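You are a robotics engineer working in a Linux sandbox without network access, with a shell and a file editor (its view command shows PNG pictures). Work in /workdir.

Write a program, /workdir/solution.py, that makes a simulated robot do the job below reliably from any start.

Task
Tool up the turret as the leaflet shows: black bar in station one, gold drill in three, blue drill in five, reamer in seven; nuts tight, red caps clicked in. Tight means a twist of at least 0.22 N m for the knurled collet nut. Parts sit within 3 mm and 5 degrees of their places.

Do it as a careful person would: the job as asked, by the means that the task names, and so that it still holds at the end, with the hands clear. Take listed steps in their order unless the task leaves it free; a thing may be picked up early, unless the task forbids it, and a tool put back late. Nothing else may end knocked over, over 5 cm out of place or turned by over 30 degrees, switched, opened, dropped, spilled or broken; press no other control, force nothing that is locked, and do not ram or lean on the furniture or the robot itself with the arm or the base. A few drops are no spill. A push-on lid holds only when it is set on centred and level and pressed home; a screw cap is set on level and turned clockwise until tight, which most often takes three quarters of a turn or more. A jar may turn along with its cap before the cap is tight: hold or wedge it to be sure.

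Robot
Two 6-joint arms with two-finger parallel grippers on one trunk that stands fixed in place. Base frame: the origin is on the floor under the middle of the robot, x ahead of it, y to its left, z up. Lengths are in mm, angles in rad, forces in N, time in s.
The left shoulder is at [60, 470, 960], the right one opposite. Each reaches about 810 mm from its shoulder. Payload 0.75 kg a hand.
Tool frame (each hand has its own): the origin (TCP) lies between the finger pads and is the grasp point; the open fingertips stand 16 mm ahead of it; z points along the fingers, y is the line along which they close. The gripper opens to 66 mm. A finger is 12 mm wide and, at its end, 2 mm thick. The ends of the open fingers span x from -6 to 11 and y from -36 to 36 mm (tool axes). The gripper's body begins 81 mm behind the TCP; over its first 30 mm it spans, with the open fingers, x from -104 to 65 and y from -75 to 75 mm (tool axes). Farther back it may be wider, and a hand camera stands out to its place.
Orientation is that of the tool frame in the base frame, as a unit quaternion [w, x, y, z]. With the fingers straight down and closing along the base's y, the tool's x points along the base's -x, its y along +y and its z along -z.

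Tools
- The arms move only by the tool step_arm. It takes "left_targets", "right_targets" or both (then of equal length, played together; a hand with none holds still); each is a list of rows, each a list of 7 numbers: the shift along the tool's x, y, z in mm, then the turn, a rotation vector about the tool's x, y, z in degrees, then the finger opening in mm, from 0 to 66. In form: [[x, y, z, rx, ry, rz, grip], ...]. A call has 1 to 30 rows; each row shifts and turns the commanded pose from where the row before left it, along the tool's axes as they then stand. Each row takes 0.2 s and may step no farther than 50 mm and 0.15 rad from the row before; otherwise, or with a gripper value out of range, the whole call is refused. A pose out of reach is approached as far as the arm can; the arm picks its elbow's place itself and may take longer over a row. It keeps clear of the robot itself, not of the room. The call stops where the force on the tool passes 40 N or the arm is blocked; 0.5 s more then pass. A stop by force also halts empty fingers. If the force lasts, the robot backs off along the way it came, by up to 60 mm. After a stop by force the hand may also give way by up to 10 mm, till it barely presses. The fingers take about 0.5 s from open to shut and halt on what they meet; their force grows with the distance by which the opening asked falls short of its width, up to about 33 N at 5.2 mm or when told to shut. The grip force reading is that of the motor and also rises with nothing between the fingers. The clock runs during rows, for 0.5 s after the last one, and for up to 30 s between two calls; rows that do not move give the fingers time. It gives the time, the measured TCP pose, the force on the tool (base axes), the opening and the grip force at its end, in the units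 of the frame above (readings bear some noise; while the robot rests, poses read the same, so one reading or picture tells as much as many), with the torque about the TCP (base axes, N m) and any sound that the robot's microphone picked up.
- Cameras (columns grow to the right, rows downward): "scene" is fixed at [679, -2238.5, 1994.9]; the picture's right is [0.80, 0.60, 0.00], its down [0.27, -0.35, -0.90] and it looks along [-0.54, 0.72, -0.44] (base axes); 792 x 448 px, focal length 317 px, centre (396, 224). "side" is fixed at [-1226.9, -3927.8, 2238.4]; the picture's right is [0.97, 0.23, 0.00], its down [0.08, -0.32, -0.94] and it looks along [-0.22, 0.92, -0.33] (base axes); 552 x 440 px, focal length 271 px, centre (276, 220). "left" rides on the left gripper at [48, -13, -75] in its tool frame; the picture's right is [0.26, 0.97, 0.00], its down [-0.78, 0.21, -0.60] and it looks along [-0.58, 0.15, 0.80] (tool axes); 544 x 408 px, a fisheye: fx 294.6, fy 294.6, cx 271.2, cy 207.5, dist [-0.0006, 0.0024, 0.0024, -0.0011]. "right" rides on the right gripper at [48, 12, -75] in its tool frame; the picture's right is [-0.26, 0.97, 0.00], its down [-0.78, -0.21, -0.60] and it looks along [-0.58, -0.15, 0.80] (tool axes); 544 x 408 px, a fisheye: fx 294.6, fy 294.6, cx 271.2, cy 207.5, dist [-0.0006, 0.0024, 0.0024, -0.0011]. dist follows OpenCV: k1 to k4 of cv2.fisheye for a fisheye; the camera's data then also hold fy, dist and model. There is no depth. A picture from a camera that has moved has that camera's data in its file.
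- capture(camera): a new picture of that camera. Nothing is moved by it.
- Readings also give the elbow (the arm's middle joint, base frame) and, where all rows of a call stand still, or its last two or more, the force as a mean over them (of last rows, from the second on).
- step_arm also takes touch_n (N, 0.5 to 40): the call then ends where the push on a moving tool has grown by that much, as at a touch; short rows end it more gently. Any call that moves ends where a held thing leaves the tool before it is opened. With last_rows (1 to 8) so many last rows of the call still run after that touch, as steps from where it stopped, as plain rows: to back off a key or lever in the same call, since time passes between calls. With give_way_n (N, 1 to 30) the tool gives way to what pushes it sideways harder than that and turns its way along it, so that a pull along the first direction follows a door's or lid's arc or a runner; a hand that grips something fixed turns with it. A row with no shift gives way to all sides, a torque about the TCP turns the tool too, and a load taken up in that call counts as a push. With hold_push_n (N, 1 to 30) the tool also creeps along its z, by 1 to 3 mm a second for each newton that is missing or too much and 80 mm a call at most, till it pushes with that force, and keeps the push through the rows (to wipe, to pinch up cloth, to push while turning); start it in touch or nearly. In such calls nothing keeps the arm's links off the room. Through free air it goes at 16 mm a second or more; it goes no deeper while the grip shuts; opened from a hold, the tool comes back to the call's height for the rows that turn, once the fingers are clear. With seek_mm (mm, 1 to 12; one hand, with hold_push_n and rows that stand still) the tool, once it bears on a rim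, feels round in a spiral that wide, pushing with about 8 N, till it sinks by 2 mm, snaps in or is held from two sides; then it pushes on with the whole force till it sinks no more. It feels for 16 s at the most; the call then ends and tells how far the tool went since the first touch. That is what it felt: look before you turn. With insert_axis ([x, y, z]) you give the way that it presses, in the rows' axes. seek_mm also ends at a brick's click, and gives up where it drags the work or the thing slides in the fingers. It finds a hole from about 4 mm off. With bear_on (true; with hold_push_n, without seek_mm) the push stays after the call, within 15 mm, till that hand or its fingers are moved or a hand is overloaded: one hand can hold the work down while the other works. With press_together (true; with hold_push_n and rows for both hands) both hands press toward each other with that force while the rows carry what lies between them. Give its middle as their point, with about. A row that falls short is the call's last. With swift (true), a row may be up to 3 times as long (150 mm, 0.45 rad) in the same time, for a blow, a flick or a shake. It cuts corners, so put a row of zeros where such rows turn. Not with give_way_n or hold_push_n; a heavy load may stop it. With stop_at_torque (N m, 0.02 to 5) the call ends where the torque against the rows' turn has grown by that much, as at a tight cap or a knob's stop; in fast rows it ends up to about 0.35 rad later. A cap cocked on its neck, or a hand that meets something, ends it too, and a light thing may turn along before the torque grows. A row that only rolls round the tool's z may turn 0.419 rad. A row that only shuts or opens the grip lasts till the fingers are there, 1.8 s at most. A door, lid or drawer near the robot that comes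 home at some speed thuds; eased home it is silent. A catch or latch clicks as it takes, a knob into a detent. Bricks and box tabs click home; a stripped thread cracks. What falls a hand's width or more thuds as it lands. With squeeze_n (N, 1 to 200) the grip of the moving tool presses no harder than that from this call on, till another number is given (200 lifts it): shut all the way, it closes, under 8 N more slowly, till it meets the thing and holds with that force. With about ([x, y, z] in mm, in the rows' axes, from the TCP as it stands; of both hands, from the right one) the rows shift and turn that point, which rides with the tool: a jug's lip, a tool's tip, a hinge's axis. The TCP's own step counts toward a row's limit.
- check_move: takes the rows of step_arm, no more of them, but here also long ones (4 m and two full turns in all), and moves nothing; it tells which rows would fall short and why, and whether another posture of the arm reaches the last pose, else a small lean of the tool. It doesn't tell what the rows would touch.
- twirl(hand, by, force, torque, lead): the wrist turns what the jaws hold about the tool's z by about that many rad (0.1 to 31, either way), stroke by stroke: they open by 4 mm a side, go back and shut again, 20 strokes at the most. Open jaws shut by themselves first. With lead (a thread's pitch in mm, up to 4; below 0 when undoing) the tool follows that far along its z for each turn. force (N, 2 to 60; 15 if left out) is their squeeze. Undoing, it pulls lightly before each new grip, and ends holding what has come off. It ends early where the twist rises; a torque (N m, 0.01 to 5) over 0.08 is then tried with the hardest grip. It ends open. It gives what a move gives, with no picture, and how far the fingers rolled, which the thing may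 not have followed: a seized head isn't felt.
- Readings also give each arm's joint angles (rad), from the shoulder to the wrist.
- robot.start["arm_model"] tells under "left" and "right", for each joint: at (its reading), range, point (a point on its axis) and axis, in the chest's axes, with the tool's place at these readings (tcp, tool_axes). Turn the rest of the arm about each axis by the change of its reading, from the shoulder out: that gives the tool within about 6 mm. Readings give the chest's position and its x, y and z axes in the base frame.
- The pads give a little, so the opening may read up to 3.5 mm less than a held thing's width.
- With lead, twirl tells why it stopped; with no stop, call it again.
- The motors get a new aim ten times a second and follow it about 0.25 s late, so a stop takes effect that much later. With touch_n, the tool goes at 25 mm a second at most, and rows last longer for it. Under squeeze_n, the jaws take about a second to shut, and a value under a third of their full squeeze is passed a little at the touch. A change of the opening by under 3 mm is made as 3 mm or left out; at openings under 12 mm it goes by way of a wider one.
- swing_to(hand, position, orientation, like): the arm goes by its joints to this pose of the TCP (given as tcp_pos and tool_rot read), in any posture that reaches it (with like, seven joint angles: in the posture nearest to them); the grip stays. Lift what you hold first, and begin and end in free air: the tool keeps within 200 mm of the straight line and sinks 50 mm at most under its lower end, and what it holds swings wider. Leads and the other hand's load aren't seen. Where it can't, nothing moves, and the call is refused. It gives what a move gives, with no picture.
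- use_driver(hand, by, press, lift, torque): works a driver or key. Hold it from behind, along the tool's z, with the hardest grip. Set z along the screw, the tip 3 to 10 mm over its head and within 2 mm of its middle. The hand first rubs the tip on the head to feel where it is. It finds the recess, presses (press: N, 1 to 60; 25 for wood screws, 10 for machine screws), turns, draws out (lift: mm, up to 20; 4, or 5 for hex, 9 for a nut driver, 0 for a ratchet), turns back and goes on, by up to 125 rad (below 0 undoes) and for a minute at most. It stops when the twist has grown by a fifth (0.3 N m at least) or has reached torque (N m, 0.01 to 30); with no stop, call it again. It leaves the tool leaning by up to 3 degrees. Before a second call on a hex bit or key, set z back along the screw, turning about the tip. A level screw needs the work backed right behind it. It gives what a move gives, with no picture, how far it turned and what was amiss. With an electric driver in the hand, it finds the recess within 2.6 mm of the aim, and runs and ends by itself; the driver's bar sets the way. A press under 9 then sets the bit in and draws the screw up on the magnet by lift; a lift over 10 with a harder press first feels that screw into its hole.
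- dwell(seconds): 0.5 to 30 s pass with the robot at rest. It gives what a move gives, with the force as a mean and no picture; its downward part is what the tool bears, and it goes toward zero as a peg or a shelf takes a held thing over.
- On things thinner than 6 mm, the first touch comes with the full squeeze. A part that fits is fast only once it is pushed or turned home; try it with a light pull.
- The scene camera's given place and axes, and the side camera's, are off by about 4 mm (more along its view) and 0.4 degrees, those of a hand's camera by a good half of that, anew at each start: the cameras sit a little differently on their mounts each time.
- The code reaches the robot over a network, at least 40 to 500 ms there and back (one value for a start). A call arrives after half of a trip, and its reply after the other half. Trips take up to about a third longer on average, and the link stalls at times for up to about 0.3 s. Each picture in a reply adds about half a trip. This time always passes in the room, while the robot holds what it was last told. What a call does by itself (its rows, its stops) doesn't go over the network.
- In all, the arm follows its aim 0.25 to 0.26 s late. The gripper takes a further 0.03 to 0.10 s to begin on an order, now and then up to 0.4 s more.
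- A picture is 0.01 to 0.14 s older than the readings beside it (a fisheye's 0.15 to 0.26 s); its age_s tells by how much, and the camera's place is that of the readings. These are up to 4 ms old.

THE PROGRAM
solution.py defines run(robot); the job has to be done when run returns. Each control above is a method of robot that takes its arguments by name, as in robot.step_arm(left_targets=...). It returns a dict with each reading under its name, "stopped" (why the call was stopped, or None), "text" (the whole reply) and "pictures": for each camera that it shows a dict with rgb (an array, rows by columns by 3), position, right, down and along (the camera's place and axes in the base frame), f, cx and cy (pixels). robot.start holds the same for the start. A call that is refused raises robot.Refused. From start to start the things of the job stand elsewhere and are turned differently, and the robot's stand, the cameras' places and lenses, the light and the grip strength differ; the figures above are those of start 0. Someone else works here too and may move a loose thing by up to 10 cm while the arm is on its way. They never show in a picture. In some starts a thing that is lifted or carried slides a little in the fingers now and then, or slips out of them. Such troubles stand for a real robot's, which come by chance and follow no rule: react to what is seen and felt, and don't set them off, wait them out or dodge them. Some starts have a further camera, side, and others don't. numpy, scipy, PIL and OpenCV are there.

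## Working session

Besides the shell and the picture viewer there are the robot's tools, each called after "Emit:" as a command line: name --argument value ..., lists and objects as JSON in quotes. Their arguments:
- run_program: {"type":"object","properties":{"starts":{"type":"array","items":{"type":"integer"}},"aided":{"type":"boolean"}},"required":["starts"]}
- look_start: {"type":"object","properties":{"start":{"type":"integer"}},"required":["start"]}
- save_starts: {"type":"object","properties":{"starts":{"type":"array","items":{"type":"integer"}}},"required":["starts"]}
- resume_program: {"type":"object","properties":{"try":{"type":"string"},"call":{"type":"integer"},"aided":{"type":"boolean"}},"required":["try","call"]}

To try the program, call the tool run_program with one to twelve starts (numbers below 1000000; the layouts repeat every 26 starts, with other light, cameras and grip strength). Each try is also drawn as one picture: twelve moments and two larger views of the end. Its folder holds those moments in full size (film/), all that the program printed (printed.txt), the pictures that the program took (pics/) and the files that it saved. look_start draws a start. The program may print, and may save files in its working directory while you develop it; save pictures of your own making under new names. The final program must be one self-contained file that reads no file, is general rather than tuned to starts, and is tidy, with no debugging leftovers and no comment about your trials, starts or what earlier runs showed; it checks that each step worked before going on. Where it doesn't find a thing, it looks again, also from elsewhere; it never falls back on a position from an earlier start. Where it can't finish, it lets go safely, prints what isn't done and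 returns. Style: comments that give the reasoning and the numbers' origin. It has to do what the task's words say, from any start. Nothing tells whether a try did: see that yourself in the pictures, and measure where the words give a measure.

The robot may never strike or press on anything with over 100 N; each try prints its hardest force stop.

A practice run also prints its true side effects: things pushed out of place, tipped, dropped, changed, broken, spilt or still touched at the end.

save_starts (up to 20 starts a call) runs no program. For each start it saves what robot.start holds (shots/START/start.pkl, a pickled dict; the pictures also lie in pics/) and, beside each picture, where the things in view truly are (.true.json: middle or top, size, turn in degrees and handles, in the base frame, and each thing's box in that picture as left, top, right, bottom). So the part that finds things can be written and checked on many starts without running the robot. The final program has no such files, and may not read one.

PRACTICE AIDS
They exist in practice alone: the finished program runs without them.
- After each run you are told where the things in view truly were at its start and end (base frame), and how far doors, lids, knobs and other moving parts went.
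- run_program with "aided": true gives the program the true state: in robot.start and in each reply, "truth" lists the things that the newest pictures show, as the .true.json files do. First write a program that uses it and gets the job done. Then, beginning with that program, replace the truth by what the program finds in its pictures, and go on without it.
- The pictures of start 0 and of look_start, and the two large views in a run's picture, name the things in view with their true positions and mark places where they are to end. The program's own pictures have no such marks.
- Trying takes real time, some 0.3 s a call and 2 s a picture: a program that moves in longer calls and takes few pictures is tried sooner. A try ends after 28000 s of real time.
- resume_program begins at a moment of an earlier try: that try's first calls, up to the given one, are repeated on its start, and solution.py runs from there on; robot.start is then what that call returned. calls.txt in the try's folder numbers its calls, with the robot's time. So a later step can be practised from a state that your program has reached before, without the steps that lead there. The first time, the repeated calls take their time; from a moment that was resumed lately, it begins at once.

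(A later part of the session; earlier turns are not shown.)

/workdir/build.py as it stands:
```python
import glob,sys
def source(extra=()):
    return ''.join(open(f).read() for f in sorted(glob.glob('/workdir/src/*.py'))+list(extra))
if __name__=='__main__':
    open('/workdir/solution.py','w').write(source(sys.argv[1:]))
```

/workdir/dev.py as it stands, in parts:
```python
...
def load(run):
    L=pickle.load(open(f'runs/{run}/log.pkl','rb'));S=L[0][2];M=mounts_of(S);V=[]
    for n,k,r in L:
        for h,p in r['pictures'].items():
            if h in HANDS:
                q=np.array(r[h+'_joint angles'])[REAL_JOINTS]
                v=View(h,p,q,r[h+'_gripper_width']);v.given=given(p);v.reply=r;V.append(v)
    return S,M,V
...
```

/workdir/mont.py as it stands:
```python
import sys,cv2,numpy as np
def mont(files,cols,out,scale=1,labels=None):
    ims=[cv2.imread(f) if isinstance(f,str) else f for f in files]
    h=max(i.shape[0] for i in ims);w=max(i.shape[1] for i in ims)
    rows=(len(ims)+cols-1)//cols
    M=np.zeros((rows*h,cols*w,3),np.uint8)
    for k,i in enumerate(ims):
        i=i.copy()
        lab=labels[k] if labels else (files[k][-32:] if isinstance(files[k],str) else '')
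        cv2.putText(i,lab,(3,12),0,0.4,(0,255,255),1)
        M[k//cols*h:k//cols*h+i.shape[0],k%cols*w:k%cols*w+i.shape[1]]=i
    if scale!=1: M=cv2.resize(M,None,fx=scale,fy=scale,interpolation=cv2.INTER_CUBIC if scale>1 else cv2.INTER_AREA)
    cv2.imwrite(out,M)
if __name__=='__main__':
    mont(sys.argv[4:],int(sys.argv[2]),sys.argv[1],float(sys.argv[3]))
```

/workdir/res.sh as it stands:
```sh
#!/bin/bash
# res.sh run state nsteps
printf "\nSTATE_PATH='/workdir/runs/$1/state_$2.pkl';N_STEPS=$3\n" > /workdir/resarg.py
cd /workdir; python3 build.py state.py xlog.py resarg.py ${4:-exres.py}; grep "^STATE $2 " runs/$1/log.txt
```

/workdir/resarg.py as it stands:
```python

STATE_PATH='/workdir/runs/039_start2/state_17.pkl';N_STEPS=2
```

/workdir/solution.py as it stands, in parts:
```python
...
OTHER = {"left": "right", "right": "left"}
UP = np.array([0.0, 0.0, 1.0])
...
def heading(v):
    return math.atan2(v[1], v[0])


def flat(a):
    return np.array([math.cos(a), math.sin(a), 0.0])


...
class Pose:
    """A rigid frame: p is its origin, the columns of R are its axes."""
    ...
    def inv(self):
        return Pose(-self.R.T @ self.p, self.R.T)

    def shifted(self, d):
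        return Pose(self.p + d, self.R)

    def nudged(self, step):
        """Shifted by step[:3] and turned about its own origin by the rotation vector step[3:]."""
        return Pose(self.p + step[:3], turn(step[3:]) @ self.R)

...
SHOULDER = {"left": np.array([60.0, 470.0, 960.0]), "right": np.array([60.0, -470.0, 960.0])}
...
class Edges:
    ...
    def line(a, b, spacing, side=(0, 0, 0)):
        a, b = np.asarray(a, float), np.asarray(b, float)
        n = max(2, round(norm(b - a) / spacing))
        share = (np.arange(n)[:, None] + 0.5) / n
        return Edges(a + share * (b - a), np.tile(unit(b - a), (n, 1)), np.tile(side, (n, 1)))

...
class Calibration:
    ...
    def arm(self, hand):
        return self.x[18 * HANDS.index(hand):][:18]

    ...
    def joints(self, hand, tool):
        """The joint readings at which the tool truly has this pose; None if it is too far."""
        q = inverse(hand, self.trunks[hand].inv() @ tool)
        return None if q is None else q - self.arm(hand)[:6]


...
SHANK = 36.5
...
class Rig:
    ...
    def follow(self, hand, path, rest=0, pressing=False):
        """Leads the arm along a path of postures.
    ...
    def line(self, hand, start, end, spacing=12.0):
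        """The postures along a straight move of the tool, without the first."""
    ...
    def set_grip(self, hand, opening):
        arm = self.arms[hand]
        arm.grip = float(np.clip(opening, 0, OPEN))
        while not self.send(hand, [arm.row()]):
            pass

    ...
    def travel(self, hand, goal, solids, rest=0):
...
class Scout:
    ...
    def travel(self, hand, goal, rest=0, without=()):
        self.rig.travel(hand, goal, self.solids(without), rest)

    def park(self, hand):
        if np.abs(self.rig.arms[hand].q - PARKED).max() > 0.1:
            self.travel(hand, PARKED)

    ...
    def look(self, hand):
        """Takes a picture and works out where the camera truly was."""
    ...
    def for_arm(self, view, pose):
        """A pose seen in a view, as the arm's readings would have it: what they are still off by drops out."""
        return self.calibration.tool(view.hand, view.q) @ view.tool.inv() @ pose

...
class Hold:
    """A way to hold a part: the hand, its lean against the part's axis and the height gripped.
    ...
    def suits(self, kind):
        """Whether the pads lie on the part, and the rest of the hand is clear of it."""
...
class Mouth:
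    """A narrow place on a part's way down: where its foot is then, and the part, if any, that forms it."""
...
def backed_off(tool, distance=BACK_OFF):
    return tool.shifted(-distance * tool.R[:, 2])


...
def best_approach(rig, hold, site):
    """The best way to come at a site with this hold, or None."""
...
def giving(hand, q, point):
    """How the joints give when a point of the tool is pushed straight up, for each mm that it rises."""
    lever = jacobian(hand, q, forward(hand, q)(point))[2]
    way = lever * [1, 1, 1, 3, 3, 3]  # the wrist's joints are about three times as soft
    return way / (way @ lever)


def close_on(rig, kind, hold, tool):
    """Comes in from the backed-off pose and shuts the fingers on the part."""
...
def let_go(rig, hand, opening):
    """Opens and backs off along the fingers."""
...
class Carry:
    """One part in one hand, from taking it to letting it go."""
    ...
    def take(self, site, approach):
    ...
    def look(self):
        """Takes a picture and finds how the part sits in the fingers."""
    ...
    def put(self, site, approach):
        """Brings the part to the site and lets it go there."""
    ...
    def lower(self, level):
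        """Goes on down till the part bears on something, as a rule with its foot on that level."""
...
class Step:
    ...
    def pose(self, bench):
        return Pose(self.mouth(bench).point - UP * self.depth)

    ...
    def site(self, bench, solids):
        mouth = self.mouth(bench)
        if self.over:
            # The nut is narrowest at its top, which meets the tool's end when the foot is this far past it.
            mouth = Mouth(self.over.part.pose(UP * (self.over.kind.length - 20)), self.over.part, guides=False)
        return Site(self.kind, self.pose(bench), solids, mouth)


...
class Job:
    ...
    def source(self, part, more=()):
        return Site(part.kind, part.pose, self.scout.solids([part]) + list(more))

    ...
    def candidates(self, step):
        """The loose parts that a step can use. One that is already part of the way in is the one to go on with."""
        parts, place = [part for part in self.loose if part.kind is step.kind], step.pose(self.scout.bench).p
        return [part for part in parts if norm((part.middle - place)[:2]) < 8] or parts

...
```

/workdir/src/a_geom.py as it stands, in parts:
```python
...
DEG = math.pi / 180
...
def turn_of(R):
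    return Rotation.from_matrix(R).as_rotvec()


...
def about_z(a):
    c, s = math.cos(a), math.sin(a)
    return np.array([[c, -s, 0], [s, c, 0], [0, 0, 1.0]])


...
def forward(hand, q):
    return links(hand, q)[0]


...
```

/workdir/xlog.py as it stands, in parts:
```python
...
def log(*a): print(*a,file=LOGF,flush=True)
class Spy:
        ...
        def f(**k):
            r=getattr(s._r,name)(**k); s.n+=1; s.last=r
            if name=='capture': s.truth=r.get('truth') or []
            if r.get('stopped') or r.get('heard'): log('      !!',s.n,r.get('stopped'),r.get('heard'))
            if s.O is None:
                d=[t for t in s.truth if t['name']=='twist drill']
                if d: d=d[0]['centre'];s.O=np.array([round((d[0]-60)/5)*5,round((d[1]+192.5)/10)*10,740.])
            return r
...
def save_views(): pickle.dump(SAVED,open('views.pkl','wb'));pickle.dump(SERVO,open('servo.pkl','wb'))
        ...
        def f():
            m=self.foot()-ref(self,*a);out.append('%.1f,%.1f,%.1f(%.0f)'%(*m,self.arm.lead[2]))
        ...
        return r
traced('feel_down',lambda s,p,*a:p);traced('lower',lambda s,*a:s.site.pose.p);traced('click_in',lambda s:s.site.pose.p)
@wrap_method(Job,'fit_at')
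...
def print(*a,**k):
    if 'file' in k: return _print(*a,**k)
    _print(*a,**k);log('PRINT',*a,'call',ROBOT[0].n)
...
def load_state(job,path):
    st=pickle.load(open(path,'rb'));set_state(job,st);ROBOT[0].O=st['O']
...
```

```bash
cd /workdir && ulimit -v 3000000; cat > t52.py <<'EOF'
from dev import *
S=pickle.load(open(f'runs/{sys.argv[1]}/servo.pkl','rb'));P0=None
for s in S:
    if int(sys.argv[2])<=s['call']<=int(sys.argv[3]):
        h=s['hand'];P=forward(h,s['q']);P0=P0 or P
        print(s['call'],h[0],'q',s['q'],'lag',((s['q']-s['goal'])*1000).round(),'moved',(P.p-P0.p).round(1),'rot',(turn_of(P.R@P0.R.T)/DEG).round(1),'F',s['F'],'M',s['M'])
EOF
python3 t52.py 041_start107 606 630; echo; python3 t52.py 041_start118 1032 1053; grep -v swing runs/041_start118/log.txt | grep -n -E "PRINT|!!|TAKE chuck|STOCK" | cut -c1-200 | tail -22
```

```text
606 l q [ 0.67  0.69  1.31 -0.02  0.61 -0.13] lag [ 3. -0.  0. -6.  3.  8.] moved [0. 0. 0.] rot [0. 0. 0.] F [-11.4   9.7   2.4] M [ 0.04  0.07 -0.08]
607 l q [ 0.67  0.69  1.31 -0.01  0.6  -0.14] lag [ 3.  0.  1.  2. -9.  3.] moved [ 1.  -1.8  0.8] rot [-0.6 -0.3 -0. ] F [-7.5  4.3  2.4] M [0.12 0.17 0.09]
608 l q [ 0.67  0.7   1.31 -0.02  0.61 -0.14] lag [ 1.  1. -0. -5.  1.  2.] moved [ 1.   0.4 -0.1] rot [ 0.  -0.2 -0.2] F [-8.8  5.   0.6] M [-0.13 -0.06  0.04]
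610 l q [ 0.67  0.69  1.31 -0.01  0.62 -0.15] lag [  0.  11.   6.   1. -13.  -3.] moved [0.4 1.  0. ] rot [ 0.2  0.1 -0.5] F [  8.5  -6.6 -10. ] M [-0.14 -0.21 -0.09]
611 l q [ 0.67  0.69  1.31 -0.02  0.62 -0.15] lag [ 0.  8.  3. -1. 14.  2.] moved [0.3 1.3 0.4] rot [ 0.2  0.3 -0.3] F [ 10.1  -8.7 -10.5] M [ 0.12  0.14 -0.1 ]
612 l q [ 0.67  0.69  1.31 -0.01  0.62 -0.15] lag [-0.  9.  5. -0.  9.  3.] moved [0.5 1.1 0.4] rot [ 0.1  0.2 -0.2] F [  1.8  -1.3 -12.8] M [ 0.03  0.06 -0.12]
613 l q [ 0.67  0.69  1.31 -0.02  0.62 -0.14] lag [ 1.  8.  4. -4.  6.  5.] moved [1.2 0.3 1.5] rot [ 0.  -0.1 -0.3] F [  1.5  -1.1 -13.7] M [ 0.16  0.26 -0.04]
614 l q [ 0.67  0.69  1.31 -0.01  0.61 -0.15] lag [ 2. 10.  5.  0. -4.  1.] moved [ 1.2 -0.9  2.1] rot [-0.2 -0.3 -0.4] F [  5.3  -5.5 -18.6] M [0.15 0.12 0.04]
615 l q [ 0.67  0.69  1.31 -0.01  0.61 -0.15] lag [ 2. 10.  5.  0. -4.  1.] moved [ 1.3 -1.   2.5] rot [-0.2 -0.3 -0.4] F [  7.5  -6.  -21.7] M [-0.13  0.04  0.09]
616 l q [ 0.67  0.69  1.31 -0.02  0.61 -0.15] lag [ 2. 10.  4. -2. -2.  1.] moved [ 1.4 -0.9  2.8] rot [-0.1 -0.3 -0.5] F [ 15.8 -14.  -23.7] M [ 0.3   0.44 -0.11]
617 l q [ 0.67  0.69  1.3  -0.01  0.62 -0.15] lag [ 2. 10.  1. -0.  1. -1.] moved [ 1.8 -1.1  4. ] rot [-0.2 -0.3 -0.5] F [ 11.   -9.5 -27.3] M [-0.05 -0.14 -0.06]
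618 l q [ 0.67  0.69  1.3  -0.01  0.63 -0.14] lag [ 1. 12. -4.  0.  5.  5.] moved [ 2.1 -1.   5.6] rot [-0.2 -0.1 -0.1] F [ 17.6 -14.9 -30.4] M [ 0.02 -0.11 -0.16]
619 l q [ 0.67  0.69  1.3  -0.01  0.63 -0.14] lag [ 1. 14. -3.  2.  1.  3.] moved [ 2.  -1.1  5.8] rot [-0.2 -0.  -0.2] F [-1.3  0.9 -2.6] M [-0.05 -0.12 -0.02]
620 l q [ 0.67  0.69  1.3  -0.01  0.64 -0.14] lag [-0. 15.  9.  1. -8. -0.] moved [0.2 0.9 2.4] rot [ 0.3  0.7 -0.1] F [  7.3  -6.1 -11.1] M [-0.15 -0.28  0.05]
621 l q [ 0.67  0.69  1.3  -0.02  0.64 -0.14] lag [ 0.  7.  3. -6. 23.  2.] moved [0.5 0.6 2.8] rot [ 0.5  0.5 -0.2] F [ -0.4   1.  -11.4] M [ 0.04  0.04 -0.1 ]
622 l q [ 0.67  0.69  1.3  -0.01  0.63 -0.15] lag [-0.  7.  3.  3.  9. -1.] moved [ 1.8 -1.2  4.2] rot [-0.3  0.1 -0.2] F [ 11.  -10.7 -12.7] M [0.43 0.3  0.03]
623 l q [ 0.67  0.69  1.3  -0.01  0.63 -0.15] lag [-1.  9.  6.  6. -0. -4.] moved [ 2.  -1.1  4.3] rot [-0.4  0.1 -0.2] F [  8.7  -7.1 -15.1] M [ 0.38  0.48 -0.03]
624 l q [ 0.67  0.69  1.3  -0.01  0.63 -0.15] lag [-1.  9.  6.  6.  4. -4.] moved [ 2.  -1.1  4.4] rot [-0.4  0.1 -0.2] F [  3.7  -3.3 -19. ] M [ 0.    0.08 -0.09]
625 l q [ 0.67  0.69  1.3  -0.02  0.62 -0.14] lag [ 2.  9.  6. -7.  2.  6.] moved [ 2.1 -1.4  4.6] rot [-0.1 -0.2 -0.1] F [  9.1  -7.3 -19.3] M [ 0.27  0.5  -0.14]
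626 l q [ 0.67  0.69  1.3  -0.02  0.62 -0.14] lag [ 1.  8.  8. -3. -1.  2.] moved [ 2.1 -1.3  4.5] rot [-0.3 -0.2 -0.2] F [ 16.1 -14.  -20.9] M [ 0.56  0.61 -0.02]
627 l q [ 0.67  0.69  1.3  -0.02  0.62 -0.14] lag [ 1.  8.  8. -2. -1.  2.] moved [ 2.2 -1.3  4.5] rot [-0.3 -0.2 -0.2] F [ 18.  -16.3 -24.2] M [ 0.52  0.6  -0.01]
628 l q [ 0.67  0.69  1.3  -0.01  0.62 -0.15] lag [-1.  8.  8.  6. -0. -5.] moved [ 2.3 -1.1  4.5] rot [-0.4 -0.1 -0.2] F [  6.2  -6.4 -32.6] M [-0.16 -0.16 -0.02]
629 l q [ 0.67  0.69  1.3  -0.01  0.62 -0.14] lag [-0.  8.  8. -1. -1. -0.] moved [ 2.3 -1.2  4.6] rot [-0.3 -0.2 -0.2] F [ 10.1  -7.8 -32.8] M [ 0.24  0.35 -0.13]
630 l q [ 0.67  0.69  1.3  -0.01  0.62 -0.14] lag [ 0.  9.  6. -2.  2.  1.] moved [ 2.3 -1.3  4.9] rot [-0.3 -0.2 -0.2] F [-2.3  2.2 -1.5] M [-0.25 -0.15 -0.02]

1032 r q [ 0.84  0.46  1.58 -0.03  0.8  -0.01] lag [-3.  0.  9. -7. -6.  6.] moved [0. 0. 0.] rot [0. 0. 0.] F [-7.8 -6.5 -0.5] M [-0.01 -0.05  0.  ]
1033 r q [ 0.84  0.49  1.56 -0.01  0.77 -0.03] lag [ -3.  -3.   2.  10.  -5. -11.] moved [  3.6   7.1 -11.2] rot [0.8 0.1 0.5] F [-4.3 -4.7  2. ] M [-0.13  0.1  -0.08]
1034 r q [ 0.84  0.53  1.56 -0.02  0.76 -0.02] lag [-2. -1.  3. -2.  4. -2.] moved [  5.4   7.9 -24.5] rot [-0.   0.2  0.4] F [-7.3 -9.8  2.2] M [-0.06  0.07  0.09]
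1035 r q [ 0.84  0.53  1.55 -0.02  0.76 -0.02] lag [ 1.  4. -6. -3.  7.  2.] moved [  6.  10. -24.] rot [0.  0.1 0.4] F [-7.  -8.4  1.8] M [ 0.04 -0.01  0.11]
1037 r q [ 0.84  0.53  1.54 -0.02  0.78 -0.01] lag [ 0. 13.  4.  0. -5.  3.] moved [  5.1   8.9 -23.6] rot [-0.3  0.6  0.1] F [  4.3   3.3 -11.7] M [ 0.16 -0.21  0.05]
1038 r q [ 0.84  0.53  1.54 -0.03  0.78 -0.01] lag [ 2. 11.  3. -5. 19.  4.] moved [  5.    9.  -23.4] rot [-0.5  0.4  0.3] F [  5.3   4.1 -11.3] M [-0.2   0.21  0.04]
1039 r q [ 0.84  0.53  1.54 -0.03  0.76 -0.02] lag [ 2. 10.  2. -3.  6. -1.] moved [  6.6  11.2 -22. ] rot [ 0.1 -0.1  0.5] F [  6.4   7.1 -14.5] M [-0.38  0.32 -0.11]
1040 r q [ 0.84  0.53  1.54 -0.02  0.76 -0.02] lag [ 0. 12.  5.  1. -3. -0.] moved [  6.7  11.1 -21.9] rot [ 0.3 -0.   0.3] F [  8.4  11.  -19.5] M [-0.37  0.07  0.13]
1041 r q [ 0.84  0.53  1.54 -0.02  0.76 -0.02] lag [ 0. 12.  4.  2.  1. -1.] moved [  6.8  11.2 -21.6] rot [ 0.4 -0.   0.3] F [ 11.   11.7 -22.1] M [-0.25  0.3   0.02]
1042 r q [ 0.84  0.53  1.54 -0.02  0.76 -0.01] lag [ 1. 12.  5. -1.  0.  7.] moved [  6.7  11.  -21.3] rot [ 0.4 -0.   0. ] F [ 13.2  14.9 -26.9] M [-0.22  0.33  0.11]
1043 r q [ 0.84  0.53  1.54 -0.02  0.77 -0.02] lag [ 0. 11.  4.  2.  2. -1.] moved [  6.8  11.1 -20.6] rot [ 0.4 -0.   0.3] F [ 14.3  16.6 -30.3] M [-0.28  0.4  -0.1 ]
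1044 r q [ 0.84  0.52  1.54 -0.02  0.77 -0.03] lag [-2. 11.  5.  5. -0. -9.] moved [  7.1  10.7 -20.1] rot [0.4 0.  0.6] F [-0.5 -1.9 -1.4] M [ 0.21 -0.07  0.06]
1045 r q [ 0.84  0.53  1.54 -0.02  0.78 -0.03] lag [-0. 15.  8.  0. -9.  0.] moved [  5.5   8.9 -22.3] rot [-0.2  0.6  0.5] F [  3.2   4.4 -10.6] M [ 0.19 -0.22 -0.04]
1046 r q [ 0.84  0.53  1.54 -0.02  0.78 -0.02] lag [ 0. 10.  4. -2. 21.  2.] moved [  5.6   8.9 -22. ] rot [-0.3  0.5  0.5] F [  2.    2.  -11.9] M [-0.08  0.21  0.06]
1047 r q [ 0.84  0.53  1.54 -0.02  0.77 -0.03] lag [ 0. 10.  4.  1.  8.  1.] moved [  6.9  11.1 -21. ] rot [0.4 0.1 0.5] F [  6.1   7.1 -13.8] M [-0.32  0.31  0.01]
1048 r q [ 0.84  0.53  1.54 -0.01  0.77 -0.03] lag [-0. 11.  5.  5.  2. -8.] moved [  6.8  11.2 -20.8] rot [0.4 0.1 0.8] F [  7.    9.6 -18.9] M [-0.42  0.34 -0.05]
1049 r q [ 0.84  0.53  1.54 -0.02  0.77 -0.03] lag [ 1. 11.  6.  0.  3.  1.] moved [  6.8  11.4 -20.7] rot [0.4 0.  0.6] F [  6.6   7.1 -22.8] M [-0.15  0.25  0.17]
1050 r q [ 0.84  0.53  1.54 -0.02  0.76 -0.02] lag [ 2. 11.  7. -1.  1.  2.] moved [  6.8  11.4 -20.6] rot [ 0.4 -0.1  0.6] F [  4.3   5.3 -27.6] M [0.   0.16 0.12]
1051 r q [ 0.84  0.53  1.54 -0.01  0.77 -0.03] lag [ 0. 11.  6.  4.  2. -7.] moved [  6.9  11.3 -20.4] rot [0.5 0.  0.8] F [  2.4   3.8 -31. ] M [ 0.01 -0.07 -0.02]
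1052 r q [ 0.84  0.53  1.54 -0.02  0.77 -0.03] lag [ 1. 11.  6.  2.  2.  1.] moved [  7.   11.4 -20.2] rot [0.5 0.  0.5] F [ 10.9  12.5 -33.1] M [-0.46  0.51  0.29]
1053 r q [ 0.84  0.52  1.54 -0.03  0.77 -0.02] lag [ 2. 10.  6. -7.  2.  4.] moved [  7.4  11.  -19.7] rot [ 0.3 -0.3  0.7] F [-1.2 -1.8 -0.3] M [ 0.29 -0.11  0.13]
2:STOCK missing [] odd [] call 62
11:      !! 90 None snap
24:      !! 127 None snap
36:      !! 170 None snap
48:      !! 205 None snap
168:TAKE chuck with the gold drill right lean 20 h80 spin 20 open 58 cost 0.0 [  0.1 -82.5  25. ] lift 62.0 call 844 t 1542.4
184:TAKE chuck with the gold drill right lean 20 h80 spin 200 open 58 cost 0.0 [-82.8   0.3  26. ] lift 62.0 call 949 t 1689.2
185:PRINT At the chuck with the gold drill for station 3: the left arm has no clear way. call 949
186:PRINT Withdrawing: the left arm has no clear way. call 949
189:STOCK missing [] odd [] call 988
194:      !! 1001 None pop
199:      !! 1020 None snap
205:TAKE chuck with the gold drill right lean 20 h80 spin 130 open 58 cost 0.0 [-82.8   0.   25.9] lift 62.0 call 1026 t 1815.3
207:      !! 1044 stopped in row 1 (right hand): the force on the tool passed its limit at 40 N (the readings are from after the stop); the commanded pose is now the measured one None
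208:PRINT At the chuck with the gold drill for station 3: the right arm was stopped in row 1 (right hand): the force on the tool passed its limit at 40 N (the readings are from after the stop); the co
209:      !! 1053 stopped in row 1 (right hand): the arm was blocked; the commanded pose is now the measured one None
210:PRINT Putting down the chuck with the gold drill: the right arm was stopped in row 1 (right hand): the arm was blocked; the commanded pose is now the measured one. call 1053
211:      !! 1063 stopped in row 1 (right hand): the force on the tool passed its limit at 40 N (the readings are from after the stop); the commanded pose is now the measured one None
212:PRINT Putting down the chuck with the gold drill: the right arm was stopped in row 1 (right hand): the force on the tool passed its limit at 40 N (the readings are from after the stop); the comman
213:      !! 1073 stopped in row 1 (right hand): the arm was blocked; the commanded pose is now the measured one None
214:PRINT Putting down the chuck with the gold drill: the right arm was stopped in row 1 (right hand): the arm was blocked; the commanded pose is now the measured one. call 1073
```

```bash
cd /workdir && ulimit -v 3000000; grep -h -E "TAKE chuck" runs/041_*/log.txt | cut -c1-130; sed -i "s/traced('lower',lambda s,\*a:s.site.pose.p)/traced('lower',lambda s,l:np.r_[(s.site.pose.p if s.site else s.foot())[:2],l])/" xlog.py
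cat > exjam.py <<'EOF'
def rise_variant(self,height,mode):
    rig,hand=self.rig,self.hand;arm=self.arm
    start,risen,lag,out=rig.tool(hand),0.0,0.0,[]
    radial=flat(heading(start.p-SHOULDER[hand]));stuck=0;rock=0.0;fmax=0
    for k in range(16):
        if risen>height-3: return 'ok',k,fmax,out
        up=min(risen+(4 if stuck>2 and mode=='rock' else 8 if lag or risen<4 else 16),height);lag=min(lag,up-risen)
        side=0.0
        if mode=='rock' and stuck>=2:
            new=(-1)**stuck*min(2+1.5*stuck,10);side=new-rock;rock=new
        if mode=='plain': lag=0
        path=rig.line(hand,rig.tool(hand),start.shifted(UP*(up-lag)+side*radial))
        rig.follow(hand,[q+lag*giving(hand,q,self.hold.pad) for q in path])
        before=risen;risen=rig.tool(hand).p[2]-start.p[2]
        lag=min(up-risen,8.0) if up-risen>4 or risen-before<2.5 else 0.0
        stuck=stuck+1 if risen-before<2.5 else 0
        if not stuck: rock=0.0
        fmax=max(fmax,-arm.force[2]);out.append('%.0f(%.1f)'%(risen,(rig.tool(hand).p-start.p)@radial))
        if -arm.force[2]>30: break
    return 'JAM',k,fmax,out
def run(robot):
    R=Spy(robot);job=Job(R);load_state(job,STATE_PATH);rig=job.rig;sc=job.scout
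    step=next(s for s in job.steps if s.ready and not s.done);part=job.candidates(step)[0];home=Pose(part.pose.p)
    hand=HAND;sc.park(OTHER[hand])
    try:
      for lean,h in HOLDS:
        hold=Hold(hand,lean*DEG,h);part.pose=home;site=job.source(part);ap=hold.suits(part.kind) and best_approach(rig,hold,site)
        if not ap: log('no',lean,h);continue
        rig.set_grip(hand,ap.opening);sc.travel(hand,rig.calibration.joints(hand,backed_off(hold.tool(site.pose,ap.spin))),rest=2)
        c=Carry(sc,part,hold);c.view=sc.look(hand);rng=np.random.default_rng(lean)
        for mode in MODES:
            tool=sc.for_arm(c.view,hold.tool(site.pose,ap.spin)).nudged(np.r_[rng.normal(size=2)*.7,0,rng.normal(size=3)*.7*DEG])
            try:
                close_on(rig,part.kind,hold,tool);part.grasp=rig.tool(hand).inv()@sc.for_arm(c.view,site.pose)
                r=rise_variant(c,28,mode)
            except Trouble as t: r=(str(t)[:60],0,0,[])
            log('JT',lean,h,'spin %.0f q4 %.1f'%(ap.spin/DEG,c.arm.q[4]),mode,r[0],r[1],'F%.0f'%r[2],' '.join(r[3]))
            if r[0]=='JAM':
                # take the pull back
                for _ in range(5):
                    if c.arm.force[2]<-8: rig.follow(hand,[c.arm.q-8*giving(hand,c.arm.q,hold.pad)])
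            try: Carry.__dict__['lower'](c,home.p[2])
            except Trouble as t: log('lower',str(t)[:50])
            let_go(rig,hand,ap.opening)
    except Trouble as t: print('TROUBLE',t)
    finally: save_views()
EOF
./res.sh 041_start107 12 1 exjam.py; cat >> solution.py <<'EOF'
HAND='left';HOLDS=[(30,80),(20,80),(40,80),(50,46),(60,46)];MODES=['give','rock','plain','rock','give','rock']
EOF
```

```text
TAKE chuck with the reamer left lean 30 h80 spin 350 open 58 cost 0.0 [-0.8 83.4 25.4] lift 62.0 call 598 t 902.3
TAKE chuck with the reamer left lean 30 h80 spin 10 open 58 cost 0.2 [ 0.9 82.9 26.5] lift 57.0 call 588 t 872.4
TAKE chuck with the reamer left lean 30 h80 spin 30 open 58 cost 0.2 [-82.9  -0.5  25.1] lift 62.0 call 692 t 1001.6
TAKE chuck with the reamer left lean 30 h80 spin 110 open 58 cost 0.2 [-83.4  -0.4  26.1] lift 57.0 call 730 t 1057.8
TAKE chuck with the gold drill right lean 20 h80 spin 280 open 58 cost 0.1 [ -0.  -83.1  25.4] lift 62.0 call 767 t 1314.6
TAKE chuck with the gold drill right lean 20 h80 spin 240 open 58 cost 0.1 [-82.2   0.5  25.5] lift 62.0 call 908 t 1495.9
TAKE chuck with the gold drill right lean 20 h80 spin 90 open 58 cost 0.0 [-82.8  -0.2  26. ] lift 57.0 call 947 t 1561.1
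TAKE chuck with the gold drill right lean 20 h80 spin 20 open 58 cost 0.0 [  0.1 -82.5  25. ] lift 62.0 call 844 t 1542.4
TAKE chuck with the gold drill right lean 20 h80 spin 200 open 58 cost 0.0 [-82.8   0.3  26. ] lift 62.0 call 949 t 1689.2
TAKE chuck with the gold drill right lean 20 h80 spin 130 open 58 cost 0.0 [-82.8   0.   25.9] lift 62.0 call 1026 t 1815.3
TAKE chuck with the reamer left lean 30 h80 spin 20 open 58 cost 0.2 [ 0.5 83.  26.6] lift 57.0 call 681 t 1094.3
TAKE chuck with the reamer left lean 30 h80 spin 60 open 58 cost 0.3 [-82.6  -0.3  25.7] lift 62.0 call 778 t 1229.2
TAKE chuck with the reamer left lean 30 h80 spin 80 open 58 cost 0.2 [-82.9   0.1  25.9] lift 62.0 call 817 t 1294.3
STATE 12 call 598 t 902.3
```

Emit:
resume_program --try "041_start107" --call 598 --aided true

```text
start 107: the program ran to its end; ended at 1324 s after 389 calls; force stops 5, the hardest at 40 N; side effects: none; picture: runs/042_start107/film.png
truly, at the start (base frame, mm): boring holder middle [440.0, 299.0, 775.0], turned 180.0 degrees; boring holder middle [378.0, 109.0, 775.0], turned 173.0 degrees; reducing sleeve middle [482.0, -414.0, 759.0], turned -146.0 degrees; collet holder middle [363.0, 344.0, 778.0], turned -130.0 degrees; collet holder middle [660.0, 129.0, 778.0], turned -146.0 degrees; spring collet middle [628.0, -424.0, 759.0], turned -170.0 degrees; short spot drill middle [605.0, -338.0, 785.0], turned -90.0 degrees; knurled collet nut middle [564.0, 439.0, 753.0], turned 29.0 degrees; knurled collet nut middle [453.0, 175.0, 753.0], turned 19.0 degrees; blanking cap middle [392.0, -34.0, 754.0], turned -164.0 degrees; blanking cap middle [383.0, -262.0, 754.0], turned -64.0 degrees; blanking cap middle [387.0, -170.0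, 754.0], turned -80.0 degrees; blanking cap middle [418.0, -95.0, 754.0], turned 11.0 degrees
truly, at the end (base frame, mm): boring holder middle [378.0, 109.0, 775.0], turned 173.0 degrees; reducing sleeve middle [482.0, -414.0, 759.0], turned -146.0 degrees; collet holder middle [557.0, 57.0, 828.0], turned -109.0 degrees; spring collet middle [545.0, -63.0, 835.0], turned 115.0 degrees; collet holder middle [545.0, -63.0, 804.0], turned -138.0 degrees; twist drill middle [545.0, -62.0, 872.0], turned -77.0 degrees; reamer middle [630.0, 37.0, 819.0], turned -106.0 degrees; knurled collet nut middle [596.0, 47.0, 824.0], turned 76.0 degrees; blanking cap middle [604.0, 79.0, 802.0], turned -179.0 degrees; blanking cap middle [486.0, -39.0, 802.0], turned 115.0 degrees; blanking cap middle [486.0, 79.0, 802.0], turned 115.0 degrees; leaflet middle [839.0, 100.0, 873.0], turned -80.0 degrees
```

```bash
cd /workdir && cat runs/042_start107/printed.txt | tail -5 | cut -c1-200; grep -E "^JT|^no|^lower|!!" runs/042_start107/log.txt | cut -c1-220
```

```text
      !! 19 stopped in row 1 (left hand): the force on the tool passed its limit at 40 N (the readings are from after the stop); the commanded pose is now the measured one None
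JT 30 80 spin 320 q4 0.6 give the left arm was stopped in row 1 (left hand): the force on  0 F0 
      !! 40 stopped in row 2 (left hand): the force on the tool passed its limit at 40 N (the readings are from after the stop); the commanded pose is now the measured one None
JT 30 80 spin 320 q4 0.6 rock the left arm was stopped in row 2 (left hand): the force on  0 F0 
      !! 56 stopped in row 1 (left hand): the force on the tool passed its limit at 40 N (the readings are from after the stop); the commanded pose is now the measured one None
JT 30 80 spin 320 q4 0.6 plain the left arm was stopped in row 1 (left hand): the force on  0 F0 
      !! 76 stopped in row 2 (left hand): the force on the tool passed its limit at 40 N (the readings are from after the stop); the commanded pose is now the measured one None
JT 30 80 spin 320 q4 0.6 rock the left arm was stopped in row 2 (left hand): the force on  0 F0 
      !! 98 stopped in row 1 (left hand): the force on the tool passed its limit at 40 N (the readings are from after the stop); the commanded pose is now the measured one None
JT 30 80 spin 320 q4 0.6 give the left arm was stopped in row 1 (left hand): the force on  0 F0 
JT 30 80 spin 320 q4 0.7 rock ok 7 F16 0(-1.2) 1(-0.7) 3(1.4) 7(-2.3) 19(-4.1) 25(-1.4) 28(-0.4)
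JT 20 80 spin 310 q4 0.9 give the fingers did not close on the chuck with the reamer 0 F0 
JT 20 80 spin 310 q4 0.9 rock the fingers did not close on the chuck with the reamer 0 F0 
JT 20 80 spin 310 q4 0.9 plain the fingers did not close on the chuck with the reamer 0 F0 
JT 20 80 spin 310 q4 0.9 rock the fingers did not close on the chuck with the reamer 0 F0 
JT 20 80 spin 310 q4 0.9 give the fingers did not close on the chuck with the reamer 0 F0 
JT 20 80 spin 310 q4 0.9 rock the fingers did not close on the chuck with the reamer 0 F0 
JT 40 80 spin 290 q4 0.7 give the fingers did not close on the chuck with the reamer 0 F0 
JT 40 80 spin 290 q4 0.7 rock the fingers did not close on the chuck with the reamer 0 F0 
JT 40 80 spin 290 q4 0.7 plain the fingers did not close on the chuck with the reamer 0 F0 
JT 40 80 spin 290 q4 0.7 rock the fingers did not close on the chuck with the reamer 0 F0 
JT 40 80 spin 290 q4 0.7 give the fingers did not close on the chuck with the reamer 0 F0 
JT 40 80 spin 290 q4 0.7 rock the fingers did not close on the chuck with the reamer 0 F0 
JT 50 46 spin 270 q4 0.9 give the fingers did not close on the chuck with the reamer 0 F0 
JT 50 46 spin 270 q4 0.9 rock the fingers did not close on the chuck with the reamer 0 F0 
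JT 50 46 spin 270 q4 1.0 plain the fingers did not close on the chuck with the reamer 0 F0 
JT 50 46 spin 270 q4 0.9 rock the fingers did not close on the chuck with the reamer 0 F0 
JT 50 46 spin 270 q4 1.0 give the fingers did not close on the chuck with the reamer 0 F0 
JT 50 46 spin 270 q4 0.9 rock the fingers did not close on the chuck with the reamer 0 F0 
JT 60 46 spin 270 q4 1.0 give the fingers did not close on the chuck with the reamer 0 F0 
JT 60 46 spin 270 q4 1.0 rock the fingers did not close on the chuck with the reamer 0 F0 
JT 60 46 spin 270 q4 1.0 plain the fingers did not close on the chuck with the reamer 0 F0 
JT 60 46 spin 270 q4 1.0 rock the fingers did not close on the chuck with the reamer 0 F0 
JT 60 46 spin 270 q4 1.0 give the fingers did not close on the chuck with the reamer 0 F0 
JT 60 46 spin 270 q4 1.0 rock the fingers did not close on the chuck with the reamer 0 F0 
```

```bash
cd /workdir && ulimit -v 3000000; cat > t53.py <<'EOF'
from dev import *
S=pickle.load(open(f'runs/{sys.argv[1]}/servo.pkl','rb'));P0=None
for s in S:
    if int(sys.argv[2])<=s['call']<=int(sys.argv[3]):
        h=s['hand'];P=forward(h,s['q']);P0=P0 or P;A=about_z(heading(P0.p-SHOULDER[h]))
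        print(s['call'],h[0],'lag',((s['q']-s['goal'])*1000).round(),'moved',((P.p-P0.p)@A).round(1),'rot',(turn_of(P.R@P0.R.T)/DEG@A).round(1),'F',(s['F']@A).round(),'M',(s['M']@A).round(2))
EOF
python3 t53.py 042_start107 8 60 | cut -c1-170; python3 t53.py 042_start107 103 125 | cut -c1-170; grep "lower" runs/042_start107/log.txt | sed -n 1,7p | cut -c1-300
```

```text
8 l lag [ 2.  2.  2. -4. -1.  9.] moved [0. 0. 0.] rot [0. 0. 0.] F [14. -1. -3.] M [ 0.01 -0.12  0.05]
9 l lag [ 2.  1.  2.  1. -1.  6.] moved [ 0.1 -0.2  0.9] rot [-0.1 -0.1 -0. ] F [12. -1. -4.] M [-0.01  0.12  0.08]
11 l lag [ -0.  12.   5.   3. -14.  -4.] moved [-0.5  0.3  0.9] rot [-0.2  0.1 -0.1] F [13. -1. -7.] M [ 0.   -0.26  0.06]
12 l lag [ 2.  8.  3. -9. 14.  7.] moved [-0.8  0.1  1.2] rot [ 0.1  0.3 -0. ] F [ 8. -1. -8.] M [-0.06 -0.23 -0.11]
13 l lag [-0.  8.  5. -0.  9. -0.] moved [-0.6  0.3  1.7] rot [-0.2  0.1 -0.1] F [12. -0. -9.] M [-0.05  0.26 -0.04]
14 l lag [-1.  8.  5.  1.  3.  2.] moved [0.2 0.5 2.5] rot [-0.3 -0.2  0.1] F [ -0.  -0. -12.] M [ 0.03  0.05 -0.14]
15 l lag [-1.  9.  3.  3.  3. -6.] moved [0.7 0.3 3.4] rot [-0.2 -0.2 -0.2] F [ 11.  -0. -18.] M [0.09 0.42 0.03]
16 l lag [ 1. 10.  4. -3. -4. -3.] moved [1.6 0.2 4.2] rot [ 0.1 -0.5 -0.3] F [ 15.   0. -20.] M [ 0.09  0.48 -0.08]
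17 l lag [ 1. 11.  4. -4. -5.  2.] moved [1.6 0.4 4.5] rot [-0.  -0.5 -0.1] F [ 16.   1. -27.] M [ 0.18 -0.25 -0.18]
18 l lag [ 0. 11.  3. -2. -3.  0.] moved [1.7 0.2 5.1] rot [-0.1 -0.5 -0.1] F [ 20.  -1. -29.] M [ 0.2  -0.27 -0.07]
19 l lag [-2. 14. -4.  7.  9. -4.] moved [1.2 0.6 4.9] rot [-0.4  0.   0. ] F [ 0.  0. -3.] M [ 0.03 -0.3  -0.07]
25 l lag [-4. -4. -9.  8.  0. -9.] moved [-2.2  3.1 17.3] rot [-0.5 -0.6  0.1] F [16. -2. -4.] M [-0.04  0.1   0.12]
26 l lag [ -2.  -4.   3. -12.  -6.  14.] moved [-19.7   5.6  39.6] rot [-0.  -0.3  0.7] F [15.  1. -2.] M [ 0.01 -0.07 -0.1 ]
27 l lag [ 4. -6. 17.  5. -4. -7.] moved [-15.3  -1.5  24.4] rot [1.3 1.2 0.5] F [-15.   1.   2.] M [-0.03 -0.1  -0.09]
28 l lag [ 3. -3.  5.  0. -1. -2.] moved [-4.8 -0.8 12.7] rot [1.4 0.9 0.6] F [-13.  -1.   1.] M [ 0.12  0.15 -0.11]
29 l lag [ -1.   6. -14.  -1.   6.   2.] moved [4.5 1.6 3.4] rot [1.3 0.7 1. ] F [-14.   1.   2.] M [-0.01  0.12 -0.09]
30 l lag [ -1.   6. -15.   2.   1.   0.] moved [5.9 1.3 4.2] rot [1.2 0.4 1. ] F [14.  0. -2.] M [0.01 0.13 0.08]
31 l lag [-1.  3.  4.  2. -8.  1.] moved [ 2.1  1.3 -0.1] rot [1.2 0.8 1. ] F [16. -0. -3.] M [-0.01 -0.12  0.1 ]
32 l lag [-0. -5.  7.  1.  2. -1.] moved [0.2 0.9 2.7] rot [1.3 1.1 0.9] F [ 5. -0. -5.] M [-0.1  -0.12  0.08]
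34 l lag [  1.  10.   7.   1. -10.  -2.] moved [-1.4  0.4  3.1] rot [1.3 1.5 0.6] F [ 8.  1. -6.] M [-0.04 -0.3  -0.01]
35 l lag [  3.   8.   5. -10.  14.   9.] moved [-1.6  0.2  3.4] rot [1.6 1.6 0.8] F [ 6.  2. -8.] M [ 0.02 -0.09 -0.05]
36 l lag [ 2. -6. 20. -1.  7.  2.] moved [1.7 0.4 7. ] rot [1.4 1.3 0.8] F [-22.  -1.  -5.] M [0.11 0.05 0.  ]
37 l lag [-1. 17. -7.  7.  2. -7.] moved [1.6 0.7 6.9] rot [1.2 1.3 0.6] F [ 12.  -1. -13.] M [0.23 0.21 0.01]
38 l lag [  3.  15.  -5. -11.   6.  15.] moved [1.9 0.4 7. ] rot [1.5 1.  1.1] F [ 24.  -1. -13.] M [ 0.1   0.64 -0.01]
39 l lag [ 1. -2. 27. -0. -8.  0.] moved [1.8 0.4 7. ] rot [1.3 1.  0.7] F [-19.  -1. -15.] M [ 0.16 -0.13 -0.03]
40 l lag [ -0.  42. -49.   1.   8.  -1.] moved [-0.9  0.2  3.1] rot [1.2 0.6 0.6] F [-10.   1.  -3.] M [-0.13 -0.24 -0.09]
45 l lag [  0.  -2. -17.  -3.   2.   2.] moved [-1.9  0.2 20.8] rot [ 1.3 -0.2  0.8] F [16. -1. -5.] M [-0.02 -0.03  0.07]
46 l lag [ 1. -3.  5. -0. -5. -0.] moved [-21.5   0.3  40.2] rot [1.2 0.5 0.8] F [16. -1. -2.] M [ 0.02 -0.12  0.07]
47 l lag [ -0. -11.  22.  -3.  -4.   5.] moved [-18.6   2.   25.1] rot [0.8 0.9 0.8] F [-14.  -1.   1.] M [-0.01  0.14  0.05]
48 l lag [ -1.   5. -10.   5.   8.  -7.] moved [-4.5  1.1 12.9] rot [0.8 0.6 0.4] F [-15.  -1.   0.] M [ 0.01 -0.11  0.09]
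49 l lag [-2. -2.  3. -1. -3. -6.] moved [-0.   1.6  2.6] rot [1.  0.4 0.3] F [-12.   0.   3.] M [ 0.12  0.14 -0.09]
50 l lag [ 0.  1.  0. -3. -1.  7.] moved [0.2 0.5 1.7] rot [0.7 0.5 0.8] F [-15.   1.   1.] M [-0.   -0.13 -0.12]
52 l lag [-0. 12.  2. -0. -5. -1.] moved [-0.6  0.5  2.2] rot [0.8 1.  0.9] F [  1.   1. -10.] M [-0.01 -0.22 -0.04]
53 l lag [-0. 13. -0. -0.  1. -0.] moved [-1.2  0.6  2.5] rot [0.8 1.3 1. ] F [  9.   1. -16.] M [-0.03 -0.32 -0.12]
54 l lag [-0. 12.  0. -1.  1.  0.] moved [-1.3  0.6  2.7] rot [0.8 1.3 1. ] F [ 19.   1. -19.] M [ 0.09 -0.17 -0.17]
55 l lag [-0. 13. -0.  0.  3. -2.] moved [-1.4  0.6  2.7] rot [0.8 1.4 0.9] F [ 20.   2. -23.] M [-0.05 -0.26 -0.17]
56 l lag [ 0. 13. -0. -1.  1. -1.] moved [-1.1  0.3  2.6] rot [0.9 1.3 0.9] F [-1. -0. -2.] M [-0.16  0.22 -0.08]
104 l lag [  1.   0. -14.   4.  -1.  -1.] moved [0. 0. 0.] rot [0. 0. 0.] F [17. -1. -4.] M [-0.01  0.01  0.09]
105 l lag [ 0. -1.  3. -8. -8.  4.] moved [-18.9   2.8  21. ] rot [0.5 0.5 0.1] F [15. -0. -3.] M [ 0.01 -0.11 -0.09]
106 l lag [-1. -7. 13.  1. -1. -0.] moved [-18.8   1.6   7. ] rot [0.6 1.4 0.1] F [-14.   1.   1.] M [-0.01 -0.05 -0.11]
107 l lag [-2.  2. -6.  1. 12.  0.] moved [-7.9  1.3 -6.1] rot [0.6 1.5 0.1] F [-14.   1.   1.] M [ 0.01  0.11 -0.07]
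108 l lag [ -1.   5. -10.   6.   7.  -3.] moved [ -0.3   0.2 -16.7] rot [0.4 1.2 0. ] F [-14.   0.   1.] M [0.02 0.15 0.09]
109 l lag [  2.  -2.   0.  -3. -10.  -4.] moved [  0.3  -0.8 -14.8] rot [ 0.8  0.4 -0.5] F [17.  2. -2.] M [-0.03  0.08 -0.06]
110 l lag [ 2. -1.  0. -7.  7. 10.] moved [ -2.6  -0.1 -16.8] rot [0.7 1.4 0.1] F [-8.  0.  2.] M [-0.01 -0.03 -0.09]
112 l lag [ 1. 12.  4. -1. -6. -3.] moved [ -4.    1.1 -16.5] rot [0.5 2.  0.3] F [ -0.   1. -10.] M [ 0.07 -0.28 -0.01]
113 l lag [-0.  9.  3.  3. 13. -2.] moved [ -3.5   1.2 -16.1] rot [0.3 1.8 0.4] F [  7.  -0. -10.] M [0.07 0.17 0.06]
114 l lag [ 3. -5. 24. -6.  1.  1.] moved [ -1.3   0.7 -13.7] rot [0.7 1.5 0.3] F [-27.   1.  -5.] M [-0.06 -0.07 -0.15]
115 l lag [  0.  15. -20.  -0. -17.  -1.] moved [-5.1  0.5 -9.4] rot [ 0.3 -0.4  0.2] F [ 24.  -1. -13.] M [ 0.01 -0.03  0.03]
116 l lag [-1. -5. 22.  5. -9. -8.] moved [-6.9  1.9  2.5] rot [0.4 1.8 0.4] F [  3.   0. -16.] M [ 0.03 -0.27 -0.07]
117 l lag [-0. -0.  4.  2. 11.  3.] moved [-4.2  2.1  8.1] rot [0.3 1.7 0.9] F [-17.   1. -10.] M [ 0.03  0.01 -0.17]
118 l lag [  3.   1.  -4. -10.   9.   7.] moved [-3.1  1.8 11.7] rot [0.8 1.7 0.7] F [ -4.   0. -15.] M [ 0.06 -0.13 -0.09]
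124 l lag [  0. -18. -26.  -3.  11.   1.] moved [12.9  1.3 67.3] rot [ 0.8 -3.2  0.9] F [18.  1. -1.] M [ 0.01  0.01 -0.09]
125 l lag [ 2. -2.  4.  2. -8.  0.] moved [-8.   0.8 72.5] rot [ 0.6 -1.6  0.9] F [17. -1. -1.] M [0.01 0.03 0.1 ]
   lower None 0.0,0.0,4.0(0) 0.0,0.0,0.7(-1) 0.0,0.0,0.7(-3) 0.0,0.0,0.6(-6) F [-0.4 -0.7  7. ] lead [-0.3  0.3 -5.8] call 22
   lower None 0.0,0.0,0.5(0) 0.0,0.0,0.4(-3) 0.0,0.0,0.3(-6) F [-9.5  7.   3.3] lead [-0.2  0.2 -5.9] call 42
   lower None 0.0,0.0,1.0(0) 0.0,0.0,0.8(-3) 0.0,0.0,0.4(-5) F [ 0.9 -0.6  3.2] lead [-0.5  0.4 -5.5] call 58
   lower None 0.0,0.0,1.3(0) 0.0,0.0,1.3(-3) 0.0,0.0,0.9(-6) F [-12.2   8.7   1.9] lead [-0.5  0.4 -5.6] call 78
   lower None 0.0,0.0,3.0(0) 0.0,0.0,0.9(-1) 0.0,0.0,0.3(-2) 0.0,0.0,0.2(-5) F [-1.  -0.4  3.9] lead [-0.7  0.7 -5.3] call 101
   lower None 0.0,0.0,28.2(0) 0.0,0.0,30.2(-12) 0.0,0.0,33.1(-25) 0.0,0.0,31.2(-31) F [-1.1 -0.1 -0.2] lead [ -7.1   7.5 -31. ] call 121
   lower None 0.0,0.0,1.6(0) 0.0,0.0,1.1(-3) 0.0,0.0,0.4(-5) 0.0,0.0,-2.7(-5) 0.0,0.0,-3.7(-2) 0.0,0.0,-8.4(-0) 0.0,0.0,-10.0(-1) F [ 2.5 -1.   5.2] lead [0. 0. 0.] call 138
```

```bash
cd /workdir && cat > exjam.py <<'EOF'
def run(robot):
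    R=Spy(robot);job=Job(R);load_state(job,STATE_PATH);rig=job.rig;sc=job.scout
    step=next(s for s in job.steps if s.ready and not s.done);part=job.candidates(step)[0];home=Pose(part.pose.p)
    hand=HAND;sc.park(OTHER[hand])
    try:
      for lean,h in HOLDS:
        hold=Hold(hand,lean*DEG,h);part.pose=home;site=job.source(part);site.mouth=Mouth(home.p+UP*SHANK);ap=hold.suits(part.kind) and best_approach(rig,hold,site)
        if not ap: log('no',lean,h);continue
        c=job.carry=Carry(sc,part,hold);n=len(SERVO)
        try: c.take(site,ap);r='ok'
        except Trouble as t: r=str(t)[:60]
        S=[s for s in SERVO[n:] if s['load']];z0=forward(hand,S[0]['q0']).p[2] if S else 0
        log('JT',lean,h,'cost %.1f'%ap.cost,c.arm.q,r,' '.join('%.0f(%.0f)'%(forward(hand,s['q']).p[2]-z0,s['F'][2]) for s in S))
        if r=='ok': c.put(site,ap)
        elif c.arm.load: c.lower(home.p[2]);let_go(rig,hand,ap.opening)
    except Trouble as t: print('TROUBLE',t)
    finally: save_views()
EOF
./res.sh 041_start107 12 1 exjam.py; cat >> solution.py <<'EOF'
HAND='left';HOLDS=[(40,48),(50,48),(60,48),(70,48),(50,46),(60,46),(50,48),(50,48),(60,48)]
EOF
```

```text
STATE 12 call 598 t 902.3
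```

Emit:
resume_program --try "041_start107" --call 598 --aided true

```text
start 107: the program ran to its end; ended at 1232 s after 238 calls; force stops 9, the hardest at 40 N; side effects: none; picture: runs/043_start107/film.png
truly, at the start (base frame, mm): boring holder middle [440.0, 299.0, 775.0], turned 180.0 degrees; boring holder middle [378.0, 109.0, 775.0], turned 173.0 degrees; reducing sleeve middle [482.0, -414.0, 759.0], turned -146.0 degrees; collet holder middle [363.0, 344.0, 778.0], turned -130.0 degrees; collet holder middle [660.0, 129.0, 778.0], turned -146.0 degrees; spring collet middle [628.0, -424.0, 759.0], turned -170.0 degrees; short spot drill middle [605.0, -338.0, 785.0], turned -90.0 degrees; knurled collet nut middle [564.0, 439.0, 753.0], turned 29.0 degrees; knurled collet nut middle [453.0, 175.0, 753.0], turned 19.0 degrees; blanking cap middle [392.0, -34.0, 754.0], turned -164.0 degrees; blanking cap middle [383.0, -262.0, 754.0], turned -64.0 degrees; blanking cap middle [387.0, -170.0, 754.0], turned -80.0 degrees; blanking cap middle [418.0, -95.0, 754.0], turned 11.0 degrees
truly, at the end (base frame, mm): boring holder middle [378.0, 109.0, 775.0], turned 173.0 degrees; reducing sleeve middle [482.0, -414.0, 759.0], turned -146.0 degrees; collet holder middle [545.0, 103.0, 804.0], turned -123.0 degrees; spring collet middle [545.0, -63.0, 835.0], turned 115.0 degrees; collet holder middle [545.0, -63.0, 804.0], turned -138.0 degrees; twist drill middle [545.0, -62.0, 872.0], turned -77.0 degrees; reamer middle [544.0, 103.0, 867.0], turned -133.0 degrees; knurled collet nut middle [545.0, 103.0, 845.0], turned 4.0 degrees; blanking cap middle [604.0, 79.0, 802.0], turned -179.0 degrees; blanking cap middle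 [604.0, -39.0, 802.0], turned 155.0 degrees; blanking cap middle [486.0, -39.0, 802.0], turned 115.0 degrees; blanking cap middle [486.0, 79.0, 802.0], turned 115.0 degrees; leaflet middle [839.0, 100.0, 873.0], turned -80.0 degrees
```

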